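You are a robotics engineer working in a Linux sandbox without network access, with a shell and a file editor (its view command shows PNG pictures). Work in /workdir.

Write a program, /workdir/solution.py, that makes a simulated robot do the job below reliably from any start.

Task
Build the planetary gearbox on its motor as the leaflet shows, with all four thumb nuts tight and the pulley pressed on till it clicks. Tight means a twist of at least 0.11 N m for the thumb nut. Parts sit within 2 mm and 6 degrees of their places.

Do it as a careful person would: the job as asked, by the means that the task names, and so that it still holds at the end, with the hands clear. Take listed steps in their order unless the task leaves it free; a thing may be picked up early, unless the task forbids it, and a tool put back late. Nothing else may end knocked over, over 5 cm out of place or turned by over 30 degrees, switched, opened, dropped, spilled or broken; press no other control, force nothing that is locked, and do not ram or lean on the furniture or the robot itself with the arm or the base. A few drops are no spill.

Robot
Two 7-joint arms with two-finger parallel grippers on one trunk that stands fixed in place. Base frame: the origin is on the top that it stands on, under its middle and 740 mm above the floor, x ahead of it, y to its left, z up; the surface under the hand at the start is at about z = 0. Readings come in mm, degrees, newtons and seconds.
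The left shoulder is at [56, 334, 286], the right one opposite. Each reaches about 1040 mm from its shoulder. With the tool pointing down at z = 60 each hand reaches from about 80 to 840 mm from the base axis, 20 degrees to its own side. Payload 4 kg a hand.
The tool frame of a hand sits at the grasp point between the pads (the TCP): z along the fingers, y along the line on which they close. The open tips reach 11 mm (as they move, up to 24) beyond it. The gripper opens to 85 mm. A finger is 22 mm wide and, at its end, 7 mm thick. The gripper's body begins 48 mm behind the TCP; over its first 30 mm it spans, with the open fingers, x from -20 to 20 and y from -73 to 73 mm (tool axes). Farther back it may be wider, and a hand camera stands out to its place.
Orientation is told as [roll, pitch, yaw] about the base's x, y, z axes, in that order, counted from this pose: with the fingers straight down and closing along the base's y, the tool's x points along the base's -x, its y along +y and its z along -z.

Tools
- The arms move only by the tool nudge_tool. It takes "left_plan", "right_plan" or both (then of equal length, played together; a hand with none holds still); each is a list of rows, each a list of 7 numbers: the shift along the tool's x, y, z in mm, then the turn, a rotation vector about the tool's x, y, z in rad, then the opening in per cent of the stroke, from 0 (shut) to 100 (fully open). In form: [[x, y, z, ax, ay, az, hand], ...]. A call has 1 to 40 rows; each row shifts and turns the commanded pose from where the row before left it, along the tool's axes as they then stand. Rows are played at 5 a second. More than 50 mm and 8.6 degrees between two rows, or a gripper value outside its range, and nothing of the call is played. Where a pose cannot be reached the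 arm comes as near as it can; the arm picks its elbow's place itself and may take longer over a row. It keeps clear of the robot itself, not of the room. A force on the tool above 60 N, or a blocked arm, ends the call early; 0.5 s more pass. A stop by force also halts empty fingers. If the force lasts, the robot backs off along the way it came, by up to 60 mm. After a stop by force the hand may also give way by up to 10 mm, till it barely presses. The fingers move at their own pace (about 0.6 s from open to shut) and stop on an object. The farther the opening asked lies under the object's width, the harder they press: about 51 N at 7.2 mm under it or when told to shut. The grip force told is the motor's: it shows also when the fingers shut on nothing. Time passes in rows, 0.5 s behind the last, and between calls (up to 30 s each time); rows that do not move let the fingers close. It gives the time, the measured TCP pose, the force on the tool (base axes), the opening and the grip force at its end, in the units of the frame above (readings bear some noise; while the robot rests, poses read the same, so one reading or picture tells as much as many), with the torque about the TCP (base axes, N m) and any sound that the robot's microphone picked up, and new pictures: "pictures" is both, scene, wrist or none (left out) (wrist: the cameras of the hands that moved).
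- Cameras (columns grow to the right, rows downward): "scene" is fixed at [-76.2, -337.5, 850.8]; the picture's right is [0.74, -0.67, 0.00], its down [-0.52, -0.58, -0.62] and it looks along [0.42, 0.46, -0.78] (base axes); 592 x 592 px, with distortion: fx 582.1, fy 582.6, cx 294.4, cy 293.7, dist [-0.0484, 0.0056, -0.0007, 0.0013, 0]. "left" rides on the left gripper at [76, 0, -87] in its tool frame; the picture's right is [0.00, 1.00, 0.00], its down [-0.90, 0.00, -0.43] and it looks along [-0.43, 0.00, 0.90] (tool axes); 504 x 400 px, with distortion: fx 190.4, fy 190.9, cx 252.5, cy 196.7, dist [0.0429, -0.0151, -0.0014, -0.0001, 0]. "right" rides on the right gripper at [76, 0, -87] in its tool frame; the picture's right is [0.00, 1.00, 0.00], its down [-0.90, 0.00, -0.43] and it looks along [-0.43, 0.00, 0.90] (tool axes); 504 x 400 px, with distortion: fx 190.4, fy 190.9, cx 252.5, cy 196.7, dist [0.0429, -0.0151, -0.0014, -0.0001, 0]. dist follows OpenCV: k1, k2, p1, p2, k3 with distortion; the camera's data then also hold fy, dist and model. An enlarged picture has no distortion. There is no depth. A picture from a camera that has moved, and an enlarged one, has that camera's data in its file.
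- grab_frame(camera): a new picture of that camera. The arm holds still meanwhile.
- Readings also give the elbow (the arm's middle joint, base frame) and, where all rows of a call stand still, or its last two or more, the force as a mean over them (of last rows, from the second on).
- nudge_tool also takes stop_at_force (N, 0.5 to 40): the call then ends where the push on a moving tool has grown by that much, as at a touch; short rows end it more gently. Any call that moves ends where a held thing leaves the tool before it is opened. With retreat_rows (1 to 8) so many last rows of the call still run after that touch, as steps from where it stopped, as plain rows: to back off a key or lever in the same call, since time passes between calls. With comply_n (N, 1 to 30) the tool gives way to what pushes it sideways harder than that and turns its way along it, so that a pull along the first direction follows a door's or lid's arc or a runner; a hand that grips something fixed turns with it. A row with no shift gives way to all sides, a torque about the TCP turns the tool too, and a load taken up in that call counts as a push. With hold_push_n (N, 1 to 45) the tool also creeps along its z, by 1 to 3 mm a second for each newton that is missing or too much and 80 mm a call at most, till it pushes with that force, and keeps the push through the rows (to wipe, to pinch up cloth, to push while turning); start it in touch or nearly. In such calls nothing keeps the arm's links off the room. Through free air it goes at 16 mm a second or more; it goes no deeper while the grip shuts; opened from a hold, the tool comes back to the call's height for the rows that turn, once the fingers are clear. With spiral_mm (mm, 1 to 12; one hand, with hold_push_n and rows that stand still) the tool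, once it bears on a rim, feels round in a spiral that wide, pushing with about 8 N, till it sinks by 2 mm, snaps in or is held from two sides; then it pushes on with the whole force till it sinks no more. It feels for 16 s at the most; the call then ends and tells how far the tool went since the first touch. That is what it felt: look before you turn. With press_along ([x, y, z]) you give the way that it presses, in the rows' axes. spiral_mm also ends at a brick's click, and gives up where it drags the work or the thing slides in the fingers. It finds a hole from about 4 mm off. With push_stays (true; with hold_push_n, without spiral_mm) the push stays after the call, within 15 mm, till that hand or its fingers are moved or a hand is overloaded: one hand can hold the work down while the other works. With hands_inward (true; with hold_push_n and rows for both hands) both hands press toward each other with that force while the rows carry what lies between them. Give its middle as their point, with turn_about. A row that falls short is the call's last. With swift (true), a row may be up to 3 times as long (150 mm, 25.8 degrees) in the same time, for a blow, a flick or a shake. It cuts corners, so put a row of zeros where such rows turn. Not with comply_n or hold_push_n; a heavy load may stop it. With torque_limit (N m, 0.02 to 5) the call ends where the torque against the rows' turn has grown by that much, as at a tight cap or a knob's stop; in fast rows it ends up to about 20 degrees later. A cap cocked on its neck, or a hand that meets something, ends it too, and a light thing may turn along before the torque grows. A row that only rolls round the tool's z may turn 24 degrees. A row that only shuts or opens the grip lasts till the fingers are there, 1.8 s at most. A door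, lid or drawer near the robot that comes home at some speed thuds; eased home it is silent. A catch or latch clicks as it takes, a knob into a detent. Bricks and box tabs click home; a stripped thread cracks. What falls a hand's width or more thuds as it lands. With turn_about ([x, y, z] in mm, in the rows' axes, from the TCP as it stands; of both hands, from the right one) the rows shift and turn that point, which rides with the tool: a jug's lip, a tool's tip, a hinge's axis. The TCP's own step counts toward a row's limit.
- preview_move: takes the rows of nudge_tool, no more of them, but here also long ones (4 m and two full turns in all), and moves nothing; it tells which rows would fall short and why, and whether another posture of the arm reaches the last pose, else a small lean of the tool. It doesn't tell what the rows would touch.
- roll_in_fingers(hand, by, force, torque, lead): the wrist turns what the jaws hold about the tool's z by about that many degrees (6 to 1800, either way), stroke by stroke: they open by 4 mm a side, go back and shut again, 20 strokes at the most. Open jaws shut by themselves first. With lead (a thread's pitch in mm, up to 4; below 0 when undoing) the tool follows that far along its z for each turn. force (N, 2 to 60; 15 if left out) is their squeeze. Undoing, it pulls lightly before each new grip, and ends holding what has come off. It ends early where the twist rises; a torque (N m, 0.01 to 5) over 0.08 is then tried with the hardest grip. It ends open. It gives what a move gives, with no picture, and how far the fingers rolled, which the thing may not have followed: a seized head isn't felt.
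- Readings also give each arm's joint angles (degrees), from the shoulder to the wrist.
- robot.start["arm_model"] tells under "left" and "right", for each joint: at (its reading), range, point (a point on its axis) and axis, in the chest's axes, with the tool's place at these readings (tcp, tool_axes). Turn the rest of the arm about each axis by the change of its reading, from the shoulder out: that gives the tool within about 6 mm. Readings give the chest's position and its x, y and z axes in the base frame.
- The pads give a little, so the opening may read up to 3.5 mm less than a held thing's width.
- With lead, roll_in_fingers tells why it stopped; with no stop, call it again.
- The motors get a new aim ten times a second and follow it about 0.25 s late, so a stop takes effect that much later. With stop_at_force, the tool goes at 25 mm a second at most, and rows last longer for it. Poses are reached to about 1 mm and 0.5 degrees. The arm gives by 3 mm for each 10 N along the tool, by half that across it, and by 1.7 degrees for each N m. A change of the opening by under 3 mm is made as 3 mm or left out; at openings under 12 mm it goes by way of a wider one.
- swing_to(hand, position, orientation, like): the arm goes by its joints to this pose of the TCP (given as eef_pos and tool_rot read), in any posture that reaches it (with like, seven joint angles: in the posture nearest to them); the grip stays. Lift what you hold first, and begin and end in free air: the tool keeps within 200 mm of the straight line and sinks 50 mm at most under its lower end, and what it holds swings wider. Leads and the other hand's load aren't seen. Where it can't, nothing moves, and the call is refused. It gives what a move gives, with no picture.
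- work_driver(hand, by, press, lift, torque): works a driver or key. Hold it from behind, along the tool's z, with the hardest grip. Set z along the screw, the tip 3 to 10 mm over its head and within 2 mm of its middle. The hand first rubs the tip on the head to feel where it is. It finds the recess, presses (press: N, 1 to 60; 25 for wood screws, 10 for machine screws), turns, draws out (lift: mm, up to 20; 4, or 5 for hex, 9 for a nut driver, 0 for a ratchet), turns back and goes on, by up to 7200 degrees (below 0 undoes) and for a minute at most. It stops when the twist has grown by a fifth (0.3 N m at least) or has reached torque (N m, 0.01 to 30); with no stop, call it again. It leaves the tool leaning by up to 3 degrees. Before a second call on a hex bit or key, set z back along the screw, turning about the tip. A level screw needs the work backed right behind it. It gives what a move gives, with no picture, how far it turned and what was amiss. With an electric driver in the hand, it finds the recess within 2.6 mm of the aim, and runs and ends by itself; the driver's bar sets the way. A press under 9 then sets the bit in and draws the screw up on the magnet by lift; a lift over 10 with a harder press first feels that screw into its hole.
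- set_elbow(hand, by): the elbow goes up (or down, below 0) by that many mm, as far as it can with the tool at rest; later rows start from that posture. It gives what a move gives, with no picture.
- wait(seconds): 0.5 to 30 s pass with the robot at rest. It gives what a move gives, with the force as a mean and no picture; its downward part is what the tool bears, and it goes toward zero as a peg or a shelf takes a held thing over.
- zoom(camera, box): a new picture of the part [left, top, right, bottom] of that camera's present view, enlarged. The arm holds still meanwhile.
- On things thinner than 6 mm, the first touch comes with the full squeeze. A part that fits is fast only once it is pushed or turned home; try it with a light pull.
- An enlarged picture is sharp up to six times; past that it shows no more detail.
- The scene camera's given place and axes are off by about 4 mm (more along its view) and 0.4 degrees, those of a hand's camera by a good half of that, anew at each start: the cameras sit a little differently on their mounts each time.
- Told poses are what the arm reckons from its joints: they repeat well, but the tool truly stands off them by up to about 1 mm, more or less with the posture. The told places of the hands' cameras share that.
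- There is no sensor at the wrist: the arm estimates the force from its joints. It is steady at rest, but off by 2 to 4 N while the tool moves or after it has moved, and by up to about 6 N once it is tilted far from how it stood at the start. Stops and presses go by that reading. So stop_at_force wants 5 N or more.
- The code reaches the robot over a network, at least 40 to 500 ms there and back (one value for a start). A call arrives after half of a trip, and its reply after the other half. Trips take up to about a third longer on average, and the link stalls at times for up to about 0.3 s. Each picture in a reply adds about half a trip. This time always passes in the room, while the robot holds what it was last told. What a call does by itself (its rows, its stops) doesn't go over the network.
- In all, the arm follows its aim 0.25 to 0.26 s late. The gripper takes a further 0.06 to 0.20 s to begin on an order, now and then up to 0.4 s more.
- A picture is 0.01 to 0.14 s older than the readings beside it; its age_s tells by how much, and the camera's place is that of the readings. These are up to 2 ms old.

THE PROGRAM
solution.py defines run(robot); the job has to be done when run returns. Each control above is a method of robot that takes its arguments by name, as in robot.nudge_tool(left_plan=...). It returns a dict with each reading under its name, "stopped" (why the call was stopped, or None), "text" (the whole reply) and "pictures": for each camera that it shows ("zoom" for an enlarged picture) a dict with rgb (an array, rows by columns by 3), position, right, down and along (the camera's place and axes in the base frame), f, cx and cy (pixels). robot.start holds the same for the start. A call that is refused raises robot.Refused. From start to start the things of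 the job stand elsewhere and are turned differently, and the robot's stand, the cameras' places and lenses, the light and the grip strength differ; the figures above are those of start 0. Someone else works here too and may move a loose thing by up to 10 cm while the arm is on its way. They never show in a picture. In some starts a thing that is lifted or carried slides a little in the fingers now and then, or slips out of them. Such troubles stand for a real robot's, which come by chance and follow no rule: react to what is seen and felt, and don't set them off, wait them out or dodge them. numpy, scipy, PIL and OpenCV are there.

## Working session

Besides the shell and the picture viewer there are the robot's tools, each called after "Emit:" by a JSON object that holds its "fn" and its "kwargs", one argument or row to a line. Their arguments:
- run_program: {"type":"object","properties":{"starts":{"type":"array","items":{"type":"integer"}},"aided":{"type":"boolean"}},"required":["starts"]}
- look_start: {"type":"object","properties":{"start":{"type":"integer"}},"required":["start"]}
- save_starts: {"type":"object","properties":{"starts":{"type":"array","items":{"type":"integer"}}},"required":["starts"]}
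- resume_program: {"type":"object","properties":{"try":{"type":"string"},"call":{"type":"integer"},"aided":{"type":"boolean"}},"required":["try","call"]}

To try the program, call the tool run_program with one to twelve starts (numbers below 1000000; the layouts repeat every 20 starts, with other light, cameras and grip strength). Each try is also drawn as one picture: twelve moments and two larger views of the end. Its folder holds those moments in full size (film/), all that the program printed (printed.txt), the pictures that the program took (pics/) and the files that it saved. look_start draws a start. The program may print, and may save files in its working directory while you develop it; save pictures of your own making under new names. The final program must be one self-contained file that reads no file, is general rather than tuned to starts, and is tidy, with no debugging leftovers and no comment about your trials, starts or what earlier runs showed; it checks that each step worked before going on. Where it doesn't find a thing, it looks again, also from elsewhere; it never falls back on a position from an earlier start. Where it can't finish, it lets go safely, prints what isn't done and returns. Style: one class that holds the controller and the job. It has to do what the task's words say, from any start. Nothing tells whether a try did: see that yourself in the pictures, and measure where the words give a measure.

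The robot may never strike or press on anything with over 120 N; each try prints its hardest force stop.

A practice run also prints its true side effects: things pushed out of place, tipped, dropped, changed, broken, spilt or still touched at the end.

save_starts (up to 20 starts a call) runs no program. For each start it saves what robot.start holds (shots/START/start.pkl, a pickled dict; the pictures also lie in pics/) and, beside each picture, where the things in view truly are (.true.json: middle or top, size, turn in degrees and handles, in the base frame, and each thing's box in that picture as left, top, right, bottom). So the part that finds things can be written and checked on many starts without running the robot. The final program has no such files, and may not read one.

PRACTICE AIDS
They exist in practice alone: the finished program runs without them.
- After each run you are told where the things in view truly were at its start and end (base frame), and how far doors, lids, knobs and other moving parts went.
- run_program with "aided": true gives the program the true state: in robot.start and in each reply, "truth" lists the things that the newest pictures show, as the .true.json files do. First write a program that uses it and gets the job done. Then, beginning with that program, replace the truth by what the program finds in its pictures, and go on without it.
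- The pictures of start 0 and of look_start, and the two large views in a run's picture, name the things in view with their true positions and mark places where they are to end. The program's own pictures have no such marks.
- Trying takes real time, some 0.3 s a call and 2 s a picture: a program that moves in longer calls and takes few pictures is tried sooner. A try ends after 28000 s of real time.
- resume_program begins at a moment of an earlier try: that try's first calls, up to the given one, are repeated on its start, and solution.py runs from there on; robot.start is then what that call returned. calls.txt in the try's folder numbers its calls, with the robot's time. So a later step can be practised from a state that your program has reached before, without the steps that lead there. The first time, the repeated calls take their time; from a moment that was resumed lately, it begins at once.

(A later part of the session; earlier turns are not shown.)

```bash
cd /workdir/dev; ls; wc -l src/*; cat mk.py; cat ed.py
```

```text
base.py
cal13l.npy
cal13r.npy
debug.py
dims.py
drops.sh
e1.py
e10.py
e11.py
e12.py
e13.py
e14.py
e15.py
e2.py
e3.py
e4.py
e5.py
e6.py
e7.py
e8.py
e9.py
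ed.py
fit0.py
geo.py
lib.py
m.png
mk.py
mont.py
p.out
src
src_020
src_031
src_035
sum.sh
t1.py
t10.py
t11.py
t12.py
t13.py
t14.py
t15.py
t16.py
t17.py
t18.py
t19.py
t2.py
t20.py
t21.py
t21b.py
t22.py
t23.py
t24.py
t25.py
t3.py
t4.py
t5.py
t6.py
t7.py
t8.py
t9.py
x1.py
x10.py
x11.py
x2.py
x3.py
x4.py
x5.py
x6.py
x7.py
x8.py
x9.py
  190 src/0_head.py
  269 src/1_motion.py
  319 src/2_vision.py
  291 src/3_look.py
  503 src/4_job.py
 1572 total
"""mk.py final | debug [extra.py] [state.pkl]"""
import sys,glob,base64,zlib,ast
s=''.join(open(f).read() for f in sorted(glob.glob('/workdir/dev/src/*.py')))
if sys.argv[1]!='final':
    s+=open('/workdir/dev/debug.py').read()
    for a in sys.argv[2:]:
        s+=f"\nSTATE={base64.b64encode(zlib.compress(open(a,'rb').read()))!r}\n" if a.endswith('.pkl') else open(a).read()
else:
    cut=set()
    for n in ast.walk(ast.parse(s)):
        if isinstance(n,ast.Expr) and isinstance(n.value,ast.Call) and getattr(n.value.func,'attr','')=='note': cut|=set(range(n.lineno,n.end_lineno+1))
        if isinstance(n,ast.FunctionDef) and n.name=='note': cut|=set(range(n.lineno,n.end_lineno+2))
    s=''.join(l for i,l in enumerate(s.splitlines(True),1) if i not in cut)
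    assert 'note' not in s
compile(s,'solution.py','exec'); open('/workdir/solution.py','w').write(s); print(len(s.splitlines()),'lines')
def sub(f,a,b,n=1):
    s=open('/workdir/dev/'+(f if '/' in f else 'src/'+f)).read(); assert s.count(a)>=1,(f,a); assert n==0 or s.count(a)==n,(f,a,s.count(a)); open('/workdir/dev/'+(f if '/' in f else 'src/'+f),'w').write(s.replace(a,b))
def span(f,a,b,new):
    """replace from the start of a up to the start of b (None: the end)"""
    s=open('/workdir/dev/src/'+f).read(); i=s.index(a); j=s.index(b,i+1) if b else len(s); open('/workdir/dev/src/'+f,'w').write(s[:i]+new+s[j:])
```

```bash
cd /workdir/dev; cat src/0_head.py src/1_motion.py
```

```text
"""Builds the planetary gearbox on its motor, in the order of the leaflet.

Lengths are in mm and angles in degrees. A pose is a rotation R and a place t in the base
frame; a part's own frame has its origin in the middle of its underside.
"""
from contextlib import suppress
from itertools import product
from types import SimpleNamespace as Record

import cv2
import numpy as np
from scipy import ndimage
from scipy.spatial.transform import Rotation

UP = np.array([0.0, 0.0, 1.0])
SIDE = {"left": 1, "right": -1}
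DOWN = np.diag([-1.0, 1.0, -1.0])       # the tool's axes at roll, pitch and yaw 0


def turn(axis, angle):
    return Rotation.from_euler(axis, angle, degrees=True).as_matrix()


def wrap(angle, period=360):
    return (angle + period / 2) % period - period / 2


def yaw_of(R):
    """The heading of a frame's x or, if the frame leans much, of its z."""
    x, y, _ = R[:, 0 if abs(R[2, 2]) > .94 else 2]
    return np.degrees(np.arctan2(y, x))


def tilt_of(R):
    return np.degrees(np.arccos(np.clip(R[2, 2], -1, 1)))


def upright(thing):
    return thing.R[2, 2] > .94


def polar(radius, angle):
    angle = np.radians(angle)
    return np.stack([radius * np.cos(angle), radius * np.sin(angle)], -1)


def disc(radius):
    size = 2 * int(round(radius)) + 1
    return cv2.getStructuringElement(cv2.MORPH_ELLIPSE, (size, size))


# A shape is a list of bodies: (is it cut away, its level outlines from the bottom up).

def lathe(profile, at=(0, 0), cut=False):
    n = int(np.clip(6 * max(r for r, _ in profile), 24, 96))
    return cut, [np.c_[polar(r, np.arange(n) * 360 / n) + at, np.full(n, z)] for r, z in profile]


def prism(outline, bottom, top, cut=False):
    return cut, [np.c_[outline, np.full(len(outline), z)] for z in (bottom, top)]


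def slab(half_x, half_y, corner):
    inner = np.array([half_x - corner, half_y - corner])
    return np.concatenate([polar(corner, a + np.linspace(0, 90, 7)) + np.sign(polar(1, a + 45)) * inner
                           for a in (0, 90, 180, 270)])


def teeth(count, flank):
    """Outline of a gear from the radii and half widths along one tooth's flank."""
    tooth = [(r, -np.degrees(w / r)) for r, w in flank] + [(r, np.degrees(w / r)) for r, w in flank[::-1]]
    return np.array([polar(r, a + 360 * k / count) for k in range(count) for r, a in tooth])


STUDS = np.array([(24, 24), (-24, -24), (-24, 24), (24, -24)])
PINS = polar(15.75, np.array([0, 120, 240]))
GEAR_BORE = lathe([(2.7, 0), (2.7, 16.3), (3.2, 16.8)], cut=True)
SHAPES = {
    "motor": [prism(slab(30, 52, 4), 0, 4), prism(slab(21, 21, 4), 4, 45), prism(slab(30, 30, 6), 45, 50),
              lathe([(8.3, 50), (8.3, 55.5), (7.8, 56)]), lathe([(2.4, 56), (2.4, 71.2), (1.4, 72.4)]),
              *[lathe([(2.5, 50), (2.5, 95), (1, 97)], at) for at in STUDS]],
    "sun": [prism(teeth(9, [(5.2, 1), (6.4, 1), (8, .15)]), .2, 9.6),
            lathe([(5.6, 10), (5.6, 16.4), (5.2, 16.8)]), GEAR_BORE],
    "carrier": [lathe([(21.5, 0), (21.5, 5.5)]), lathe([(8.8, 0), (8.8, 5.5)], cut=True),
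                *[lathe([(2.5, 5.5), (2.5, 27), (1.5, 28)], at) for at in PINS]],
    "ring": [prism(slab(30, 30, 6), 0, 17), lathe([(26.5, 16), (26.5, 17)], cut=True),
             lathe([(23.3, 0), (23.3, 16)], cut=True),
             *[lathe([(2.75, 0), (2.75, 16), (3.7, 17)], at, True) for at in STUDS]],
    "planet": [prism(teeth(12, [(7.1, .6), (9, .6), (10.3, .2)]), 0, 9.6),
               lathe([(6.55, 10), (6.55, 16.4), (6.15, 16.8)]), GEAR_BORE],
    "plate": [lathe([(21.5, 0), (21.5, 5.5)]), lathe([(4, 5.5), (4, 32), (3, 33)]),
              *[lathe([(2.8, 0), (2.8, 5.5)], at, True) for at in PINS]],
    "cover": [prism(slab(30, 30, 6), 0, 23), lathe([(23, 0), (23, 12.6)], cut=True),
              lathe([(8, 12.6), (8, 16)], cut=True), lathe([(12.2, 16), (12.2, 22.2), (13, 23)], cut=True),
              *[lathe([(2.8, 0), (2.8, 22.2), (3.65, 23)], at, True) for at in STUDS]],
    "bearing": [lathe([(12, 0), (12, 6.7), (11.7, 7)]), lathe([(4.2, 0), (4.2, 7)], cut=True),
                *[lathe([(radius, z)]) for radius in (6, 10.5) for z in (0, 7)]],
    "nut": [lathe([(4.8, 0), (4.8, 4)]), lathe([(9.85, 4.4), (9.85, 11.6), (9.3, 12.5)]),
            lathe([(3.3, 0), (3.3, 12.5)], cut=True)],
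    "pulley": [lathe([(6, 0), (6, 2.1)]), lathe([(4.2, 0), (4.2, 14)], cut=True),
               lathe([(12.9, 2.1), (12.9, 2.8), (11.4, 3.7), (11.4, 16.4), (12.9, 17.3), (12.9, 18.1)])],
    "stand": [lathe([(26, 0), (26, 4)]), lathe([(8, 4), (8, 18)])],
    "finger": [prism(slab(11, 3.25, .5) + [0, 3.25], 0, 38), prism(slab(7.5, 6.6, .5) + [0, 6.6], 6, 44),
               prism(slab(19, 15, .5) + [0, 16], 44, 80)],
}

# Colours, as ranges of log(red / green), log(green / blue) and log brightness, less the table's.
RED = (.45, 9), (-9, .2), (-9, 9)
GREEN = (-9, -.35), (-.1, 9), (-9, 9)
BLUE = (-9, -.3), (-9, -.5), (-9, 9)
ORANGE = (.24, .7), (.3, 9), (-9, 9)
YELLOW = (-.15, .15), (.25, 9), (-9, 9)
BRASS = (-.15, .3), (.12, .75), (-9, 9)
GLARE = (-.35, .15), (-.45, .75), (.25, 9)
PALE = (-.3, -.04), (-.45, -.11), (-.15, 9)
GREY = (-.4, -.03), (-.55, -.1), (-9, 9)
SLATE = (-.4, -.05), (-.55, -.12), (-9, -.3)
BLACK = (-.4, .15), (-.55, .1), (-9, -.9)

LIKE_MOTOR = "ring", "bearing", "pulley"        # parts that their colour does not tell from the motor
ANY = -9, 9


def records(fields, rows):
    return {name: Record(**dict(zip(fields.split(), values))) for name, *values in rows}


# count: how many there are; period: the turn that leaves it looking the same (0 if round);
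# radius, height: its bulk; rest: how high it lies at the start; face: radius and height of a circle
# that bears its colour; eye: how much brighter its middle is than that; least: merit of a true find.
KINDS = records("count period radius height rest face eye least colours", [
    ("motor", 1, 180, 42, 97, 0, (20, 50), ANY, .35, [GREY, BLACK]),
    ("sun", 1, 40, 8.4, 17, 0, (4.5, 17), ANY, .28, [YELLOW]),
    ("carrier", 1, 120, 21.5, 28, 0, (19.5, 5.5), ANY, .3, [BLUE]),
    ("ring", 1, 90, 34, 17, 0, (28.5, 17), ANY, .3, [PALE]),
    ("planet", 3, 30, 10.6, 17, 0, (5, 17), ANY, .2, [RED]),
    ("plate", 1, 120, 21.5, 33, 0, (10, 5.5), ANY, .3, [GREEN]),
    ("cover", 1, 90, 34, 23, 0, (22, 23), ANY, .25, [ORANGE]),
    ("bearing", 1, 0, 12, 7, 11, (8.2, 7), (.3, 9), .22, [SLATE, BLACK]),
    ("nut", 4, 0, 10, 12.5, 0, (6.5, 12.5), ANY, .42, [BRASS, GLARE]),
    ("pulley", 1, 0, 13, 18.1, 0, (8.2, 18.1), (-.3, .3), .48, [SLATE, BLACK])])

# width: what a straight hand holds, its finger tips low above the part's underside; bulk, waist: what
# a tilted hand holds, and how high on the part; every: the steps in which the jaws can be turned round it.
GRIPS = records("width low bulk waist every", [
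    ("sun", 11.2, 11, 16, 4.8, 5),
    ("carrier", 43, 1, 43, 2.7, 5),
    ("ring", 60, 4, 60, 8.5, 90),
    ("planet", 13, 12, 20.6, 4.8, 2.5),
    ("plate", 8, 14, 43, 2.7, 5),
    ("cover", 60, 7, 60, 11.5, 90),
    ("bearing", 24, 1, 24, 3.5, 5),
    ("nut", 20, 4, 20, 8.2, 5),
    ("pulley", 26, 1.5, 26, 10, 5)])

# Heights of a part's underside. entry: where it first meets the gearbox; at_least, enough: where it may be let
# go after some tries, and at once; stop: where it slides on no farther; seat: where it is home. push: the force
# that it may take on the way; play: the turn by which it is tried again. A planet goes onto its pin, then into mesh.
FITS = records("entry at_least enough stop seat push play", [
    ("sun", 72.4, 70.8, 66, 56, 56, 20, 0),
    ("carrier", 73, 71.4, 71.4, 70, 50, 11, 0),
    ("round sun", 63, 65, 55, 50, 50, 12, 0),
    ("ring", 97, 95.4, 55, 50, 50, 12, .8),
    ("planet", 78, 71, 71, 72, 56, 11, 2),
    ("mesh", 68.5, 69, 61, 56, 56, 15, 7),
    ("plate", 78, 77, 77, 73, 73, 12, 2),
    ("cover", 106, 104.4, 72, 67, 67, 12, .8),
    ("bearing", 106, 104.4, 103, 96, 83, 22, 0),
    ("nut", 97, 96.2, 96.2, 94.5, 90, 9, 0),
    ("pulley", 106, 104.4, 100, 96, 90, 20, 0)])

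# The opening with which the finger tips press a part home, how hard, and by how much they wriggle it.
PRESSES = records("opening firm wriggle", [
    ("sun", 0, 25, 0), ("planet", 8.5, 20, 9), ("plate", 0, 20, 2), ("bearing", 12.5, 50, 0), ("pulley", 0, 50, 0)])

# Where a part meets a rim it is tried again, shifted along the tool's x and y and turned by its play.
TRIES = [(0, 0, 0), (.8, 0, 1), (-.8, 0, -1), (0, .8, -1), (0, -.8, 1), (1.6, 0, 0), (-1.6, 0, 0), (0, 0, 2), (0, 0, -2)]

# The leaflet's steps: a kind of part, and which of its places.
STEPS = [(name, number) for name in GRIPS for number in range(KINDS[name].count)]

CRUISE = 190                            # the tool's height on its way between two places
HOVER = 150                             # and while it looks at the gearbox
OUTLOOKS = (310, 220), (345, 140), (260, 70)        # from where a hand surveys its half of the table
TILTS = -42, 60                         # how far the tool can tilt close to the table
TIGHT = 16                              # the cost of a pose at which the hand would touch something
SURE = .4                               # the share of a part's edges that must show for a sure find
RANGE = 450                             # how far off a missing part is looked for
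MAP_CELL = 4                            # the map of the table top that is free of tall things
MAP_X, MAP_Y = np.arange(-200, 800, MAP_CELL), np.arange(-800, 800, MAP_CELL)


class Gearbox:
    """Controller and job: finds the parts, then takes and seats them one by one."""

    def __init__(self, robot):
        self.robot, self.reply = robot, robot.start
        self.models = {name: self.make_model(bodies) for name, bodies in SHAPES.items()}
        self.aim = {hand: self.tool(hand) for hand in SIDE}
        self.opening = {hand: min(85, self.reply[hand + "_width"]) for hand in SIDE}
        self.camera = {}
        for hand in SIDE:
            picture = self.reply["pictures"][hand]
            self.camera[hand] = Record(**vars(self.within(self.tool(hand), self.camera_pose(picture))),
                                       f=picture["f"], centre=np.array([picture["cx"], picture["cy"]]),
                                       size=np.array(picture["rgb"].shape[1::-1]), error=np.zeros(6), looks=1,
                                       wood=None)
        self.motor = None               # as the survey saw it
        self.motor_for = {}             # as each hand reckons it
        self.loose, self.fixed = [], []
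        self.built = []                 # in the motor's frame
        self.held = None                # in the frame of the working hand
        self.working = None
        self.lost_at = None             # where a part was last missed
        self.guessed = []               # where a missing part was thought to lie
        self.clicked = False
        self.felt = False               # whether the last part was felt to go home
        self.tooth = 0                  # the direction of one of the ring gear's teeth
        self.open_map = np.zeros((len(MAP_X), len(MAP_Y)), bool)
        self.room = None

    def note(self, *words):
        print(*words)

    # ------------------------------------------------------------------ poses and moves

    @staticmethod
    def onto(frame, thing):
        """A thing's pose, given in a frame, in that frame's parent."""
        return Record(**{**vars(thing), "R": frame.R @ thing.R, "t": frame.t + frame.R @ thing.t})

    @staticmethod
    def within(frame, thing):
        return Record(**{**vars(thing), "R": frame.R.T @ thing.R, "t": (thing.t - frame.t) @ frame.R})

    @staticmethod
    def raised(pose, by):
        return Record(**{**vars(pose), "t": pose.t + by * UP})

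    @staticmethod
    def pointing(heading, tilt=0):
        """The tool's axes, fingers down, with its camera toward a heading and tilted up."""
        return turn("z", heading) @ np.diag([1.0, -1, -1]) @ turn("y", tilt)

    @staticmethod
    def tip(width):
        """How far the finger tips reach beyond the TCP at an opening."""
        return np.sqrt(57.15 ** 2 - (width / 2 - 5.7) ** 2) - 32.9

    @staticmethod
    def middle(thing):
        return thing.t + thing.R[:, 2] * KINDS[thing.kind].height / 2

    def outline(self, thing):
        return self.models[thing.kind].points @ thing.R.T + thing.t

    def resting(self, name, R, spot):
        """A part that is turned by R and lies on a spot, with its middle above that."""
        part = Record(kind=name, R=R, t=np.zeros(3))
        part.t = spot - np.r_[self.middle(part)[:2], self.outline(part)[:, 2].min()]
        return part

    def tool(self, hand):
        return Record(R=turn("xyz", self.reply[hand + "_tool_rot"]) @ DOWN, t=np.array(self.reply[hand + "_eef_pos"]))

    def fingers(self, hand):
        width = self.reply[hand + "_width"]
        return [self.onto(self.tool(hand), Record(kind="finger", R=np.diag([-side, side, -1.0]),
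                                                  t=np.array([0, side * width / 2, self.tip(width)])))
                for side in (1, -1)]

    @staticmethod
    def joints(hand, pose):
        """Joint angles for a pose with the elbow straight above the arm's line, or None."""
        side, upper, fore = SIDE[hand], 420.8, 314.4
        wrist = pose.t - 309.5 * pose.R[:, 2] - [60, 330 * side, 286]
        span = np.linalg.norm(wrist)
        bend = (span ** 2 - upper ** 2 - fore ** 2) / (2 * upper * fore)
        if abs(bend) > 1:
            return None
        elbow, swing = np.arccos(bend), np.degrees(np.arctan2(wrist[1], wrist[0]))
        shoulder = np.degrees(np.arccos(wrist[2] / span) - np.arctan2(fore * np.sin(elbow), upper + fore * bend))
        forearm = turn("z", swing) @ turn("y", shoulder + np.degrees(elbow))
        rest = forearm.T @ pose.R @ turn("z", 180)
        a, b, c = np.degrees([np.arctan2(rest[1, 2], rest[0, 2]), np.arccos(np.clip(rest[2, 2], -1, 1)),
                              np.arctan2(rest[2, 1], -rest[2, 0])])
        return np.array([-side * swing, shoulder, 0, np.degrees(elbow), side * a, b, side * c])

    def rows(self, hand, pose, step):
        """Rows that lead straight from the commanded pose to another."""
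        start = self.aim[hand]
        twist = Rotation.from_matrix(start.R.T @ pose.R).as_rotvec()
        n = int(max(1, np.ceil(np.linalg.norm(pose.t - start.t) / step), np.ceil(np.linalg.norm(twist) / .1)))
        return [[*map(float, (pose.t - start.t) / n @ start.R @ Rotation.from_rotvec(twist * i / n).as_matrix()),
                 *map(float, twist / n), self.opening[hand] / .85] for i in range(n)]

    def arrived(self, hand, pose):
        """Tells whether a move ended at its pose; breaks off where the held part is gone."""
        reached = not self.reply["stopped"] and np.linalg.norm(self.tool(hand).t - pose.t) < 35
        self.aim[hand] = pose if reached else self.tool(hand)
        self.clicked |= "snap" in self.reply.get("heard", "")
        if self.held and hand == self.working and self.reply[hand + "_width"] < self.held.width - 3.5:
            self.held, self.lost_at = None, self.tool(hand).t
            self.note("LOST", self.lost_at)
            raise InterruptedError("the part has left the fingers")
        return reached

    def move(self, hand, pose, step=25, **options):
        """Goes straight to a pose, and tells whether it got there."""
        start, rows = self.aim[hand], self.rows(hand, pose, step)
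        for i in range(0, len(rows), 40):
            self.reply = self.robot.nudge_tool(**{hand + "_plan": rows[i:i + 40]}, **options)
            if self.reply["stopped"]:
                break
        reached = self.arrived(hand, pose)
        if "row's line" in (self.reply["stopped"] or ""):       # after a touch the command stays on its line
            way = pose.t - start.t
            share = np.clip((self.aim[hand].t - start.t) @ way / (way @ way + 1e-9), 0, 1)
            twist = Rotation.from_matrix(start.R.T @ pose.R).as_rotvec()
            self.aim[hand] = Record(R=start.R @ Rotation.from_rotvec(share * twist).as_matrix(), t=start.t + share * way)
        return reached

    def grip(self, hand, opening):
        self.opening[hand] = float(np.clip(opening, 0, 85))
        self.reply = self.robot.nudge_tool(**{hand + "_plan": 2 * self.rows(hand, self.aim[hand], 1)})
        self.arrived(hand, self.aim[hand])
        return self.reply[hand + "_width"]

    def rise(self, hand, height=CRUISE, **options):
        """Straight up to a height, unless the tool is there already."""
        lack = height - self.aim[hand].t[2]
        return lack < 1 or self.move(hand, self.raised(self.aim[hand], lack), **options)

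    def swing(self, hand, pose):
        """Goes by the joints to a pose in free air."""
        joints = self.joints(hand, pose)
        if joints is None:
            return False
        try:
            self.reply = self.robot.swing_to(
                hand=hand, position=pose.t.tolist(), like=np.clip(joints, -175, 175).tolist(),
                orientation=Rotation.from_matrix(pose.R @ DOWN).as_euler("xyz", degrees=True).tolist())
        except self.robot.Refused:
            return False
        return self.arrived(hand, pose)

    def parking(self, hand):
        """The way into the parking place: straight back, so that the elbow does not swing outward."""
        return [Record(R=self.pointing(0), t=np.array([x, 325.0 * SIDE[hand], z])) for x, z in ((300, 400), (170, 450))]

    def park(self, hand):
        self.rise(hand)
        for pose in self.parking(hand):
            self.swing(hand, pose)
        self.working = None

    def travel(self, hand, pose, height=CRUISE):
        """Brings the tool above a pose, with the other arm out of the way."""
        if self.working != hand:
            if self.working:
                self.park(self.working)
            self.working = hand
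            self.swing(hand, self.parking(hand)[0])
        above = self.raised(pose, max(0, height - pose.t[2]))
        now = self.aim[hand]
        if np.linalg.norm((now.t - above.t)[:2]) < 15 and tilt_of(now.R.T @ pose.R) < 5 \
                and abs(yaw_of(now.R.T @ pose.R)) < 10:
            return self.move(hand, above)
        self.rise(hand)
        halfway = Record(R=self.pointing(-30 * SIDE[hand]), t=np.array([330.0, 150 * SIDE[hand], 300]))
        return self.swing(hand, above) or not self.reply["stopped"] and self.swing(hand, halfway) and self.swing(hand, above)

    # ------------------------------------------------------------------ room for the hand

    def hand_points(self, opening, width):
        """Points on the hand in the tool's frame, and how far each should keep from things."""
        half, tip = opening / 2, self.tip(width)
        boxes = [((-11, 11), (half, half + 6.5), (tip - 38, tip), 2.8, 0),
                 ((-7.5, 7.5), (half + 6.5, half + 13.2), (tip - 44, tip - 6), 3.8, 0),
                 ((-20, 20), (half + 12, half + 31), (-60, tip - 44), 10, 2),
                 ((-20, 20), (0, 73), (-100, -60), 15, 4),
                 ((-54, 38), (0, 38), (-135, -82), 19, 4),
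                 ((61, 105), (0, 22), (-121, -77), 15, 4),
                 ((-46, 80), (0, 46), (-172, -135), 25, 4),
                 ((-42, 42), (0, 42), (-350, -172), 30, 6)]
        points = []
        for *spans, step, margin in boxes:
            grid = np.stack(np.meshgrid(*(np.linspace(a, b, 1 + int(np.ceil((b - a) / step))) for a, b in spans)), -1)
            grid = grid.reshape(-1, 3)
            on_edge = np.isclose(grid[:, :, None], spans).any(2).sum(1) >= 2
            points.append(np.c_[grid, np.full(len(grid), margin)][on_edge | (grid[:, 2] == spans[2][1])])
        points = np.concatenate(points)
        points = np.r_[points, points * [1, -1, 1, 1]]
        return points[:, :3], points[:, 3]

    def blocks(self, things, grounded=True):
        """Upright blocks that bound some things: middle, half sizes, radius, bottom, top and yaw."""
        blocks = []
        for thing in things:
            if upright(thing):
                blocks += [[*(thing.t + thing.R @ [x, y, 0])[:2], *sizes, *thing.t[2] + [bottom, top], yaw_of(thing.R)]
                           for x, y, *sizes, bottom, top in self.models[thing.kind].blocks]
            else:
                middle, points = self.middle(thing), self.outline(thing)
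                radius = np.hypot(*(points - middle).T[:2]).max()
                blocks.append([*middle[:2], 99, 99, radius, points[:, 2].min(), points[:, 2].max(), 0])
        return np.array(blocks) - 999 * grounded * np.eye(8)[5]

    @staticmethod
    def robot_blocks(hand, margin):
        """The trunk, the arms' feet and the parked hand."""
        side = SIDE[hand]
        posts = [(0, 0, 46, 100), (45, 0, 27, 112), (-10, 0, 27, 140), (-35, 0, 22, 240), (-70, 0, 35, 900),
                 (60, 330 * side, 46, 330), (60, -330 * side, 46, 900), (170, -325 * side, 75, 900)]
        return np.array([[x, y, 999, 999, r + margin, -999, top + margin, 0] for x, y, r, top in posts])

    @staticmethod
    def distance(points, blocks, stretch=1):
        """Each point's distance from the nearest block, with heights stretched."""
        x, y, half_x, half_y, radius, bottom, top, yaw = blocks.T
        dx, dy, z, (cos, sin) = points[:, :1] - x, points[:, 1:2] - y, points[:, 2:], polar(1, yaw).T
        level = np.maximum(abs(dx * cos + dy * sin) - half_x, abs(dy * cos - dx * sin) - half_y)
        level = np.maximum(level, np.hypot(dx, dy) - radius)
        return np.maximum(level, np.maximum(stretch * (z - top), bottom - z)).min(1)

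    def room_at(self, points):
        """Each point's distance from the walls and from the leaflet, which leans back."""
        under = points[:, :2] - .5 * points[:, 2:] * self.motor.R[:2, 0]
        cells = np.rint((under - [MAP_X[0], MAP_Y[0]]) / MAP_CELL).astype(int)
        return self.room[tuple(np.clip(cells, 0, np.array(self.room.shape) - 1).T)]

    def clearance(self, pose, hand_points, blocks):
        """The least room that the hand has at a pose; among grounded blocks, also on its way down there."""
        points, margins = hand_points
        points = points @ pose.R.T + pose.t
        near = blocks[np.linalg.norm(blocks[:, :2] - pose.t[:2], axis=1) - blocks[:, 4] < 120 + 5 * tilt_of(DOWN @ pose.R)]
        stretch = np.where(margins > 0, 1, 6)[:, None]                      # finger tips may come low
        room = self.distance(points, near, stretch) if len(near) else np.full(len(points), 99.0)
        room = np.where(margins > 0, np.minimum(room, points[:, 2]), room)
        return (np.minimum(room, self.room_at(points)) - margins).min()

    def strain(self, hand, pose):
        """How awkward the arm is at a pose and above it; infinite where it cannot get there."""
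        worst = 0
        for lift in (0, 45, max(0, CRUISE - pose.t[2])):
            joints = self.joints(hand, self.raised(pose, lift))
            if joints is None or (abs(joints) > [120, 120, 1, 142, 100, 113, 160]).any() or joints[3] < 25 \
                    or joints[5] < 10:
                return np.inf
            worst = max(worst, (joints[6] / 130) ** 4 + (max(0, joints[3] - 132) / 10) ** 2
                        + (max(0, 70 - joints[3]) / 25) ** 2 + (max(0, -joints[0] - 25) / 25) ** 2
                        + (max(0, joints[5] - 95) / 10) ** 2)
        return worst

    def cost(self, hand, pose, hand_points, blocks):
        strain = self.strain(hand, pose)
        if strain == np.inf:
            return strain
        return strain + 12 * np.exp(-max(self.clearance(pose, hand_points, blocks), -20) / 2)
```

```bash
cd /workdir/dev; cat src/2_vision.py
```

```text
    # ------------------------------------------------------------------ shapes in pictures

    @staticmethod
    def make_model(bodies):
        """A shape's edge points and walls, blocks that bound it, and voxels that tell what it hides."""
        corners = np.concatenate([outline for _, outlines in bodies for outline in outlines])
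        low = corners.min(0) - 1
        voxels = np.zeros(np.ceil(2 * (corners.max(0) + 1 - low)).astype(int)[::-1], np.uint8)
        levels = low[2] + np.arange(len(voxels)) / 2
        points, tangents, walls, blocks = [], [], [], []
        for cut, outlines in bodies:
            for lower, upper in zip(outlines, outlines[1:]):
                bottom, top = lower[0, 2], upper[0, 2]
                for k in np.flatnonzero((levels > bottom - .01) & (levels < top + .01)):
                    section = lower + (upper - lower) * (levels[k] - bottom) / (top - bottom) - low
                    cv2.fillPoly(voxels[k], [np.rint(32 * section[:, :2]).astype(np.int32)], int(not cut), shift=4)
                if top - bottom > 2 and not cut:
                    walls.append((lower, upper))
            if not cut:
                flat = np.concatenate(outlines)[:, :2]
                middle = (flat.min(0) + flat.max(0)) / 2
                reach = np.linalg.norm(flat - middle, axis=1).max()
                blocks.append([*middle, *np.ptp(flat, axis=0) / 2, reach, outlines[0][0, 2], outlines[-1][0, 2]])
            for outline in outlines:
                for start, step in zip(outline, np.roll(outline, -1, 0) - outline):
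                    n = max(1, round(np.linalg.norm(step)))
                    points += [start + step * (i + .5) / n for i in range(n)]
                    tangents += [step / np.linalg.norm(step)] * n
        return Record(points=np.array(points), tangents=np.array(tangents), walls=walls, blocks=blocks,
                      low=low, solid=ndimage.binary_erosion(voxels))

    def hides(self, thing, points, eye):
        """Which of the points the thing hides from the eye."""
        model = self.models[thing.kind]
        size = np.array(model.solid.shape[::-1])
        points, eye = (2 * ((at - thing.t) @ thing.R - model.low) for at in (points, eye))          # in voxels
        rays = (eye - points) / np.linalg.norm(eye - points, axis=1, keepdims=True)
        nearest = points + rays * np.clip(((size / 2 - points) * rays).sum(1), 0, 180)[:, None]
        hidden = np.linalg.norm(nearest - size / 2, axis=1) < np.linalg.norm(size / 2)
        steps = np.r_[np.arange(1.2, 16, 1.2), np.arange(16, 180, 3)].astype(np.float32)
        x, y, z = (np.clip(start[:, None] + .5 + ray[:, None] * steps, 0, length - 1).astype(np.int32) for start, ray, length
                   in zip(np.float32(points[hidden].T), np.float32(rays[hidden].T), size.tolist()))
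        hidden[hidden] = model.solid[z, y, x].any(1)
        return hidden

    def edges(self, view, thing, others=()):
        """The thing's edges and silhouettes that show in a view: points, their pixels and normals."""
        model, eye = self.models[thing.kind], (view.t - thing.t) @ thing.R
        points, tangents = [model.points], [model.tangents]
        for lower, upper in model.walls:
            facing = (np.cross(np.roll(lower, -1, 0) - lower, upper - lower) * (eye - lower)).sum(1) > 0
            for i in np.flatnonzero(facing != np.roll(facing, 1)):
                length = np.linalg.norm(upper[i] - lower[i])
                along, steps = (upper[i] - lower[i]) / length, np.arange(.7, length - .5)
                points.append(lower[i] + along * steps[:, None])
                tangents.append(np.tile(along, (len(steps), 1)))
        points, tangents = np.concatenate(points) @ thing.R.T + thing.t, np.concatenate(tangents) @ thing.R.T
        for screen in (thing, *view.fingers, *others):
            shown = ~self.hides(screen, points, view.t)
            points, tangents = points[shown], tangents[shown]
        pixels = self.project(view, points)
        along = self.project(view, points + .01 * tangents) - pixels
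        return points, pixels, along[:, ::-1] * [1, -1] / (np.linalg.norm(along, axis=1, keepdims=True) + 1e-12)

    @staticmethod
    def project(view, points):
        seen = (points - view.t) @ view.R
        return view.centre + view.f * seen[..., :2] / np.maximum(seen[..., 2:], 1e-3)

    @staticmethod
    def on_level(view, pixel, height):
        ray = view.R @ np.r_[(np.asarray(pixel) - view.centre) / view.f, 1]
        return view.t + ray * (height - view.t[2]) / ray[2]

    @staticmethod
    def make_view(rgb, R, t, f, centre):
        """A pinhole picture with the products of its colour gradients."""
        smooth = cv2.GaussianBlur(np.log(rgb.astype(np.float32) + 25), (0, 0), 1.0)
        dx, dy = cv2.Sobel(smooth, -1, 1, 0, scale=1 / 8), cv2.Sobel(smooth, -1, 0, 1, scale=1 / 8)
        tensor = np.dstack([(dx * dx).sum(2), (dy * dy).sum(2), (dx * dy).sum(2)])
        return Record(rgb=rgb, R=R, t=t, f=f, centre=np.array(centre, float), tensor=tensor, fingers=[], weight=1)

    def match_edges(self, view, thing, others, reach):
        """For each edge point: how many pixels off the picture's edge lies, how sure that is,
        and by how many pixels the point moves per mm."""
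        points, pixels, n = self.edges(view, thing, others)
        if len(points) < 10:
            return np.zeros((1, 3)), np.zeros(1), np.zeros(1), np.zeros((1, 3))
        steps = np.arange(-reach - 1, reach + 1.01, .5)
        spots = (pixels[:, None] + n[:, None] * steps[:, None]).astype(np.float32)
        xx, yy, xy = np.moveaxis(cv2.remap(view.tensor, spots[..., 0], spots[..., 1], cv2.INTER_LINEAR), 2, 0)
        across = xx * n[:, :1] ** 2 + yy * n[:, 1:] ** 2 + 2 * xy * n[:, :1] * n[:, 1:]
        edge = np.sqrt(np.maximum(2 * across - xx - yy, 0))
        inner = edge[:, 2:-2]
        peak = (inner >= edge[:, 1:-3]) & (inner > edge[:, 3:-1]) & (inner > edge[:, :-4]) & (inner > edge[:, 4:])
        merit = peak * inner / (inner + .03) * np.exp(-.5 * (steps[2:-2] / (.7 * reach)) ** 2)
        best, rows = merit.argmax(1) + 2, np.arange(len(merit))
        before, top, after = (edge[rows, best + k] for k in (-2, 0, 2))
        offsets = steps[best] + np.clip((before - after) / np.minimum(2 * (before - 2 * top + after), -1e-9), -.5, .5)
        weights = (merit.max(1) > 0) * top ** 2 / (top ** 2 + .02 ** 2)
        seen = (points - view.t) @ view.R
        slopes = np.c_[n, -(n * seen[:, :2]).sum(1) / seen[:, 2]] * view.f / seen[:, 2:] @ view.R.T
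        return points, offsets, weights, slopes

    @staticmethod
    def solve(jacobian, offsets, weights, reach, so_far, sigma):
        """One robust least-squares step for unknowns that are expected within sigma of zero."""
        step = np.zeros(len(sigma))
        for _ in range(4):
            trust = weights / (1 + (3 * (offsets - jacobian @ step) / reach) ** 2) / 4
            step = np.linalg.solve(jacobian.T @ (jacobian * trust[:, None]) + np.diag(sigma ** -2.0),
                                   jacobian.T @ (trust * offsets) - so_far / sigma ** 2)
        return step

    def refine(self, views, thing, others=(), shift=5, rise=.3, lean=.01, spin=10, reaches=(6, 4, 3, 2, 2)):
        """The thing, moved till its edges lie on the pictures'; score is the share of them that do."""
        fit, moved = Record(kind=thing.kind, R=thing.R, t=thing.t), np.zeros(6)
        sigma = np.r_[shift, shift, rise, np.radians([lean, lean, spin if KINDS[thing.kind].period else .01])]
        for reach in reaches:
            matches = [self.match_edges(view, fit, others, reach) for view in views]
            points, offsets, weights, slopes = map(np.concatenate, zip(*matches))
            jacobian = np.c_[slopes, np.cross(points - fit.t, slopes) @ fit.R]
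            step = self.solve(jacobian, offsets, weights, reach, moved, sigma)
            moved += step
            fit.t, fit.R = fit.t + step[:3], fit.R @ Rotation.from_rotvec(step[3:]).as_matrix()
            fit.score = np.mean(weights * (abs(offsets - jacobian @ step) < 1.2))
        fit.support = len(points) * (fit.score - .15)
        return fit

    def matches(self, views, trials, others, reach, lifts, grain):
        """Trial poses, each shifted within reach and by one of the lifts to suit the pictures; the best first.
        The pictures are blurred to a grain, for trials that are far apart."""
        scale = views[0].f / np.linalg.norm(trials[0].t - views[0].t)
        shrink, fields, found = max(2 if scale > 2.5 or reach > 20 else 1, int(grain * scale)), [], []
        for view in views:
            xx, yy, xy = np.moveaxis(cv2.GaussianBlur(view.tensor, (0, 0), shrink / 2), 2, 0)
            weight = view.weight / (xx + yy + .015 ** 2)
            fields.append(np.dstack([weight * (xx - yy), weight * 2 * xy])[::shrink, ::shrink])
        steps = np.linspace(-reach, reach, 2 * int(reach * scale / shrink) + 3)
        shifts = np.stack(np.meshgrid(steps, steps, lifts), -1).reshape(len(steps), -1, 3)
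        for trial in trials:
            votes = np.zeros(shifts.shape[:2])
            for view, field in zip(views, fields):
                points, pixels, n = self.edges(view, trial, others)
                if len(points) < 10 or np.ptp(pixels, axis=0).max() > 1000:
                    continue
                moves = (self.project(view, points.mean(0) + shifts) - self.project(view, points.mean(0))) / shrink
                cells, pad = np.rint(pixels / shrink).astype(int), min(int(abs(moves).max()) + 2, 300)
                low, size = cells.min(0), np.ptp(cells, axis=0) + 1
                pattern = np.zeros((size[1], size[0], 2), np.float32)
                np.add.at(pattern, tuple((cells - low).T[::-1]), np.c_[n[:, 0] ** 2 - n[:, 1] ** 2, 2 * n.prod(1)])
                window = cv2.warpAffine(field, np.c_[np.eye(2), pad - low], tuple(map(int, size + 2 * pad)))
                votes += cv2.remap(cv2.matchTemplate(window, pattern, cv2.TM_CCORR) / len(points),
                                   (moves + pad).astype(np.float32), None, cv2.INTER_LINEAR)
            shift = shifts.reshape(-1, 3)[votes.argmax()]
            found.append(Record(kind=trial.kind, R=trial.R, t=trial.t + shift, votes=votes.max()))
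        return sorted(found, key=lambda fit: -fit.votes)

    def search(self, views, trials, others=(), reach=10):
        return self.matches(views, trials, others, reach, (0,), 0)[0]

    @staticmethod
    def spun(thing):
        """A thing at all its different turns about its axis."""
        period = KINDS[thing.kind].period
        return [Record(kind=thing.kind, R=thing.R @ turn("z", spin), t=thing.t)
                for spin in (np.arange(0, period, min(period / 6, 8)) if period else (0,))]

    def locate(self, view, thing, others=(), reach=10, **freedom):
        """Finds a thing near where it is thought to be, whatever its turn."""
        found = self.search([view], self.spun(thing), others, reach)
        return self.refine([view], found, others, reaches=(4, 3, 2, 2), **freedom)

    def tumble(self, views, name, spot, others, reach, levels, step):
        """Fits of a part that may lie any way up near a spot: on the table, or about one of some levels."""
        period, radius, rough, fits = KINDS[name].period, KINDS[name].radius, [], []
        for tilt, level in product(range(0, 91 if name in ("ring", "bearing") else 181, step), levels):
            spins = (period / 2,) if period != 90 else (0, 22, 45, 68) if level > 10 else (0,)
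            turns = product(range(0, 360, 15), spins) if tilt % 180 else product(np.arange(0, period or 1, 8), spins[:1])
            trials = [self.resting(name, turn("ZYZ", [heading, tilt, spin]), spot + level * UP) for heading, spin in turns]
            found = self.matches(views, trials, (), reach, np.arange(-8, 9, 2) if level else (0,), radius / 18)
            for rank, fit in enumerate(found[:24]):         # the best of each tilt and level first
                if all(tilt_of(fit.R.T @ other.R) > 20 for other in found[:rank]) or rank < 2:
                    rough.append((fit.votes * .97 ** rank, fit, level))
        for _, found, level in sorted(rough, key=lambda entry: -entry[0])[:len(rough) // 3 + 4]:
            found = self.matches(views, self.spun(found), others, 3, range(-3, 4) if level else (0,), radius / 20)[0]
            fit = self.refine(views, found, others, rise=3 if level else 1, lean=8,
                              reaches=(10, 8, 6, 4, 3, 2, 2) if radius > 20 else (6, 4, 3, 2, 2))
            lowest = self.outline(fit)[:, 2].min()
            sunk = max(0, -lowest) if level else -lowest
            fits.append(fit if abs(sunk) < 1 else self.refine(views, self.raised(fit, sunk), others, rise=.02, lean=2))
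        return fits

    # ------------------------------------------------------------------ finding the parts

    @staticmethod
    def tones(rgb):
        red, green, blue = np.moveaxis(np.log(rgb.astype(np.float32) + 8), -1, 0)
        return np.stack([red - green, green - blue, (red + green + blue) / 3], -1)

    def table_tone(self, rgb, wood):
        """The wood's tone in a picture: near one that is known, or else the commonest warm one."""
        tones = self.tones(cv2.blur(rgb, (5, 5))[::4, ::4]).reshape(-1, 3)
        tones = tones[tones[:, 2] > 3.6]
        if wood is None:
            counts, reds, yellows = np.histogram2d(tones[:, 0], tones[:, 1], 50, [(-.1, .4), (-.1, .65)])
            warmth = np.clip((reds[:-1, None] + yellows[:-1]) / .3, .05, 1) ** 2
            i, j = np.unravel_index((ndimage.gaussian_filter(counts, 1.5) * warmth).argmax(), counts.shape)
            wood = np.array([reds[i], yellows[j], np.median(tones[:, 2])])
        near = (abs(tones[:, :2] - wood[:2]) < .07).all(1)
        return np.median(tones[near], 0) if near.mean() > .05 else wood

    def from_above(self, views, low, high, scale):
        """Pictures taken from one place, redrawn as one plan of the table between two corners."""
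        eye = views[0].t
        x, y = np.meshgrid(np.arange(low[0], high[0], scale), np.arange(high[1], low[1], -scale))
        rgb, tones, seen = np.zeros(x.shape + (3,), np.uint8), np.zeros(x.shape + (3,), np.float32), x != x
        for view in views:
            pixels = self.project(view, np.dstack([x, y, 0 * x])).astype(np.float32)
            inside = ((pixels > 1) & (pixels < np.array(view.rgb.shape[1::-1]) - 2)).all(2)
            rgb[inside] = cv2.remap(view.rgb, pixels[..., 0], pixels[..., 1], cv2.INTER_LINEAR)[inside]
            tones[inside] = self.tones(rgb[inside]) - view.wood
            seen |= inside
        centre = (eye[0] - low[0]) / scale, (high[1] - eye[1]) / scale
        plan = self.make_view(rgb, np.diag([1.0, -1, -1]), eye, eye[2] / scale, centre)
        tones = cv2.GaussianBlur(tones, (0, 0), 1)

        table = seen & (abs(tones) < [.09, .14, .9]).all(2)
        sums = cv2.resize(np.dstack([tones * table[..., None], table]), None, fx=scale / 8, fy=scale / 8,
                          interpolation=cv2.INTER_AREA)
        sums = cv2.resize(cv2.GaussianBlur(sums, (0, 0), 3), x.shape[::-1])
        plan.tones = tones - sums[..., :3] / (sums[..., 3:] + .01)

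        table = seen & (abs(plan.tones) < [.07, .1, .7]).all(2)
        pieces, _ = ndimage.label(cv2.morphologyEx(table.astype(np.uint8), cv2.MORPH_OPEN, disc(3 / scale)))
        table = (pieces > 0) & (np.bincount(pieces.ravel()) * scale ** 2 > 1500)[pieces]
        deep = ndimage.distance_transform_edt(~table) * scale > 48
        plan.open = seen & (ndimage.distance_transform_edt(~deep) * scale > 48 if deep.any() else True)
        plan.scale, plan.fingers = scale, views[0].fingers
        return plan

    def silhouette(self, view, thing):
        pixels = np.rint(self.edges(view, thing)[1]).astype(np.int32)
        mask = np.zeros(view.rgb.shape[:2], np.uint8)
        return cv2.fillConvexPoly(mask, cv2.convexHull(pixels), 1) > 0 if len(pixels) > 2 else mask > 0

    @staticmethod
    def tinted(tones, name):
        boxes = np.array(KINDS[name].colours)
        return np.any([((tones > box[:, 0]) & (tones < box[:, 1])).all(-1) for box in boxes], 0)

    def sample(self, view, picture, thing, radius, height):
        """A picture's values on a circle round the thing's axis."""
        circle = np.c_[polar(radius, np.arange(0, 360, 15)), np.full(24, height)]
        pixels = self.project(view, circle @ thing.R.T + thing.t).astype(np.float32)
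        return cv2.remap(picture, pixels[None, :, 0], pixels[None, :, 1], cv2.INTER_NEAREST)[0]

    def uncovered(self, plan, things):
        free = plan.open.copy()
        for thing in things:
            free &= cv2.dilate(self.silhouette(plan, thing).astype(np.uint8), disc(2 / plan.scale)) == 0
        return free

    def patches(self, plan, name, tinted):
        """Places on the table where a part's colour gathers."""
        kind = KINDS[name]
        size = kind.radius / plan.scale
        share = cv2.GaussianBlur(tinted, (0, 0), .6 * size)
        peaks, count = ndimage.label((share == ndimage.maximum_filter(share, int(size))) & (share > .14))
        return [self.on_level(plan, (column, row), kind.rest + min(kind.height, 60) / 2) * [1, 1, 0]
                for row, column in ndimage.center_of_mass(peaks > 0, peaks, range(1, count + 1))]

    def fill(self, plan, thing, tinted):
        """How much of a thing's picture has its colour, and how much of a rim round that."""
        body = self.silhouette(plan, thing)
        inner, outer = (cv2.dilate(body.astype(np.uint8), disc(r / plan.scale)) > 0 for r in (2, 5))
        return [tinted[area].sum() / max(1, area.sum()) for area in (body, outer & ~inner)]

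    def candidates(self, plan, name, free):
        """Upright fits of one kind of part to the patches of its colour, with a merit from shape and colour."""
        kind, found = KINDS[name], []
        tinted = (free & self.tinted(plan.tones, name)).astype(np.float32)
        for place in self.patches(plan, name, tinted):
            thing = self.locate(plan, Record(kind=name, R=np.eye(3), t=place + kind.rest * UP), reach=.6 * kind.radius + 3)
            eye = np.subtract(*(np.median(self.sample(plan, plan.tones, thing, r, kind.face[1])[:, 2])
                                for r in (3, kind.face[0])))
            thing.merit = thing.score * self.sample(plan, tinted, thing, *kind.face).mean() \
                * (1 - self.fill(plan, thing, tinted)[1])
            if kind.eye[0] < eye < kind.eye[1] and thing.merit > kind.least:
                found.append(thing)
        return found

    def detect(self, plan):
        """The parts that stand upright in a plan of the table, large ones first."""
        found = []
        for names in (["cover", "carrier", "plate", "planet"], ["motor", "ring"], ["nut", "sun", "pulley", "bearing"]):
            free = self.uncovered(plan, plan.fingers + found)
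            fits = [thing for name in names for thing in self.candidates(plan, name, free)]
            for thing in sorted(fits, key=lambda fit: -fit.merit):
                if free[self.silhouette(plan, thing)].mean() > .5:
                    free &= self.uncovered(plan, [thing])
                    found.append(thing)
        return found

    def traces(self, plans, name, around):
        """The likeliest places in plans of the table for a part that may have fallen over."""
        motor, *built = self.assembly(self.working)
        known, fits = self.loose + built + [motor] * (name in LIKE_MOTOR), []
        for plan in plans:
            tinted = (self.uncovered(plan, plan.fingers + known) & self.tinted(plan.tones, name)).astype(np.float32)
            for place in self.patches(plan, name, tinted):
                if np.linalg.norm((place - around)[:2]) < RANGE:
                    fit = max(self.tumble([plan], name, place, (), .6 * KINDS[name].radius + 3, (0,), 45),
                              key=lambda fit: fit.support)
                    fit.merit = fit.score * np.subtract(*self.fill(plan, fit, tinted))
                    fits.append(fit)
        self.note("traces", [(self.middle(fit)[:2].round(), round(float(fit.merit), 2)) for fit in fits])
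        return [self.middle(fit) for fit in sorted(fits, key=lambda fit: -fit.merit)[:4] if fit.merit > .05]
```

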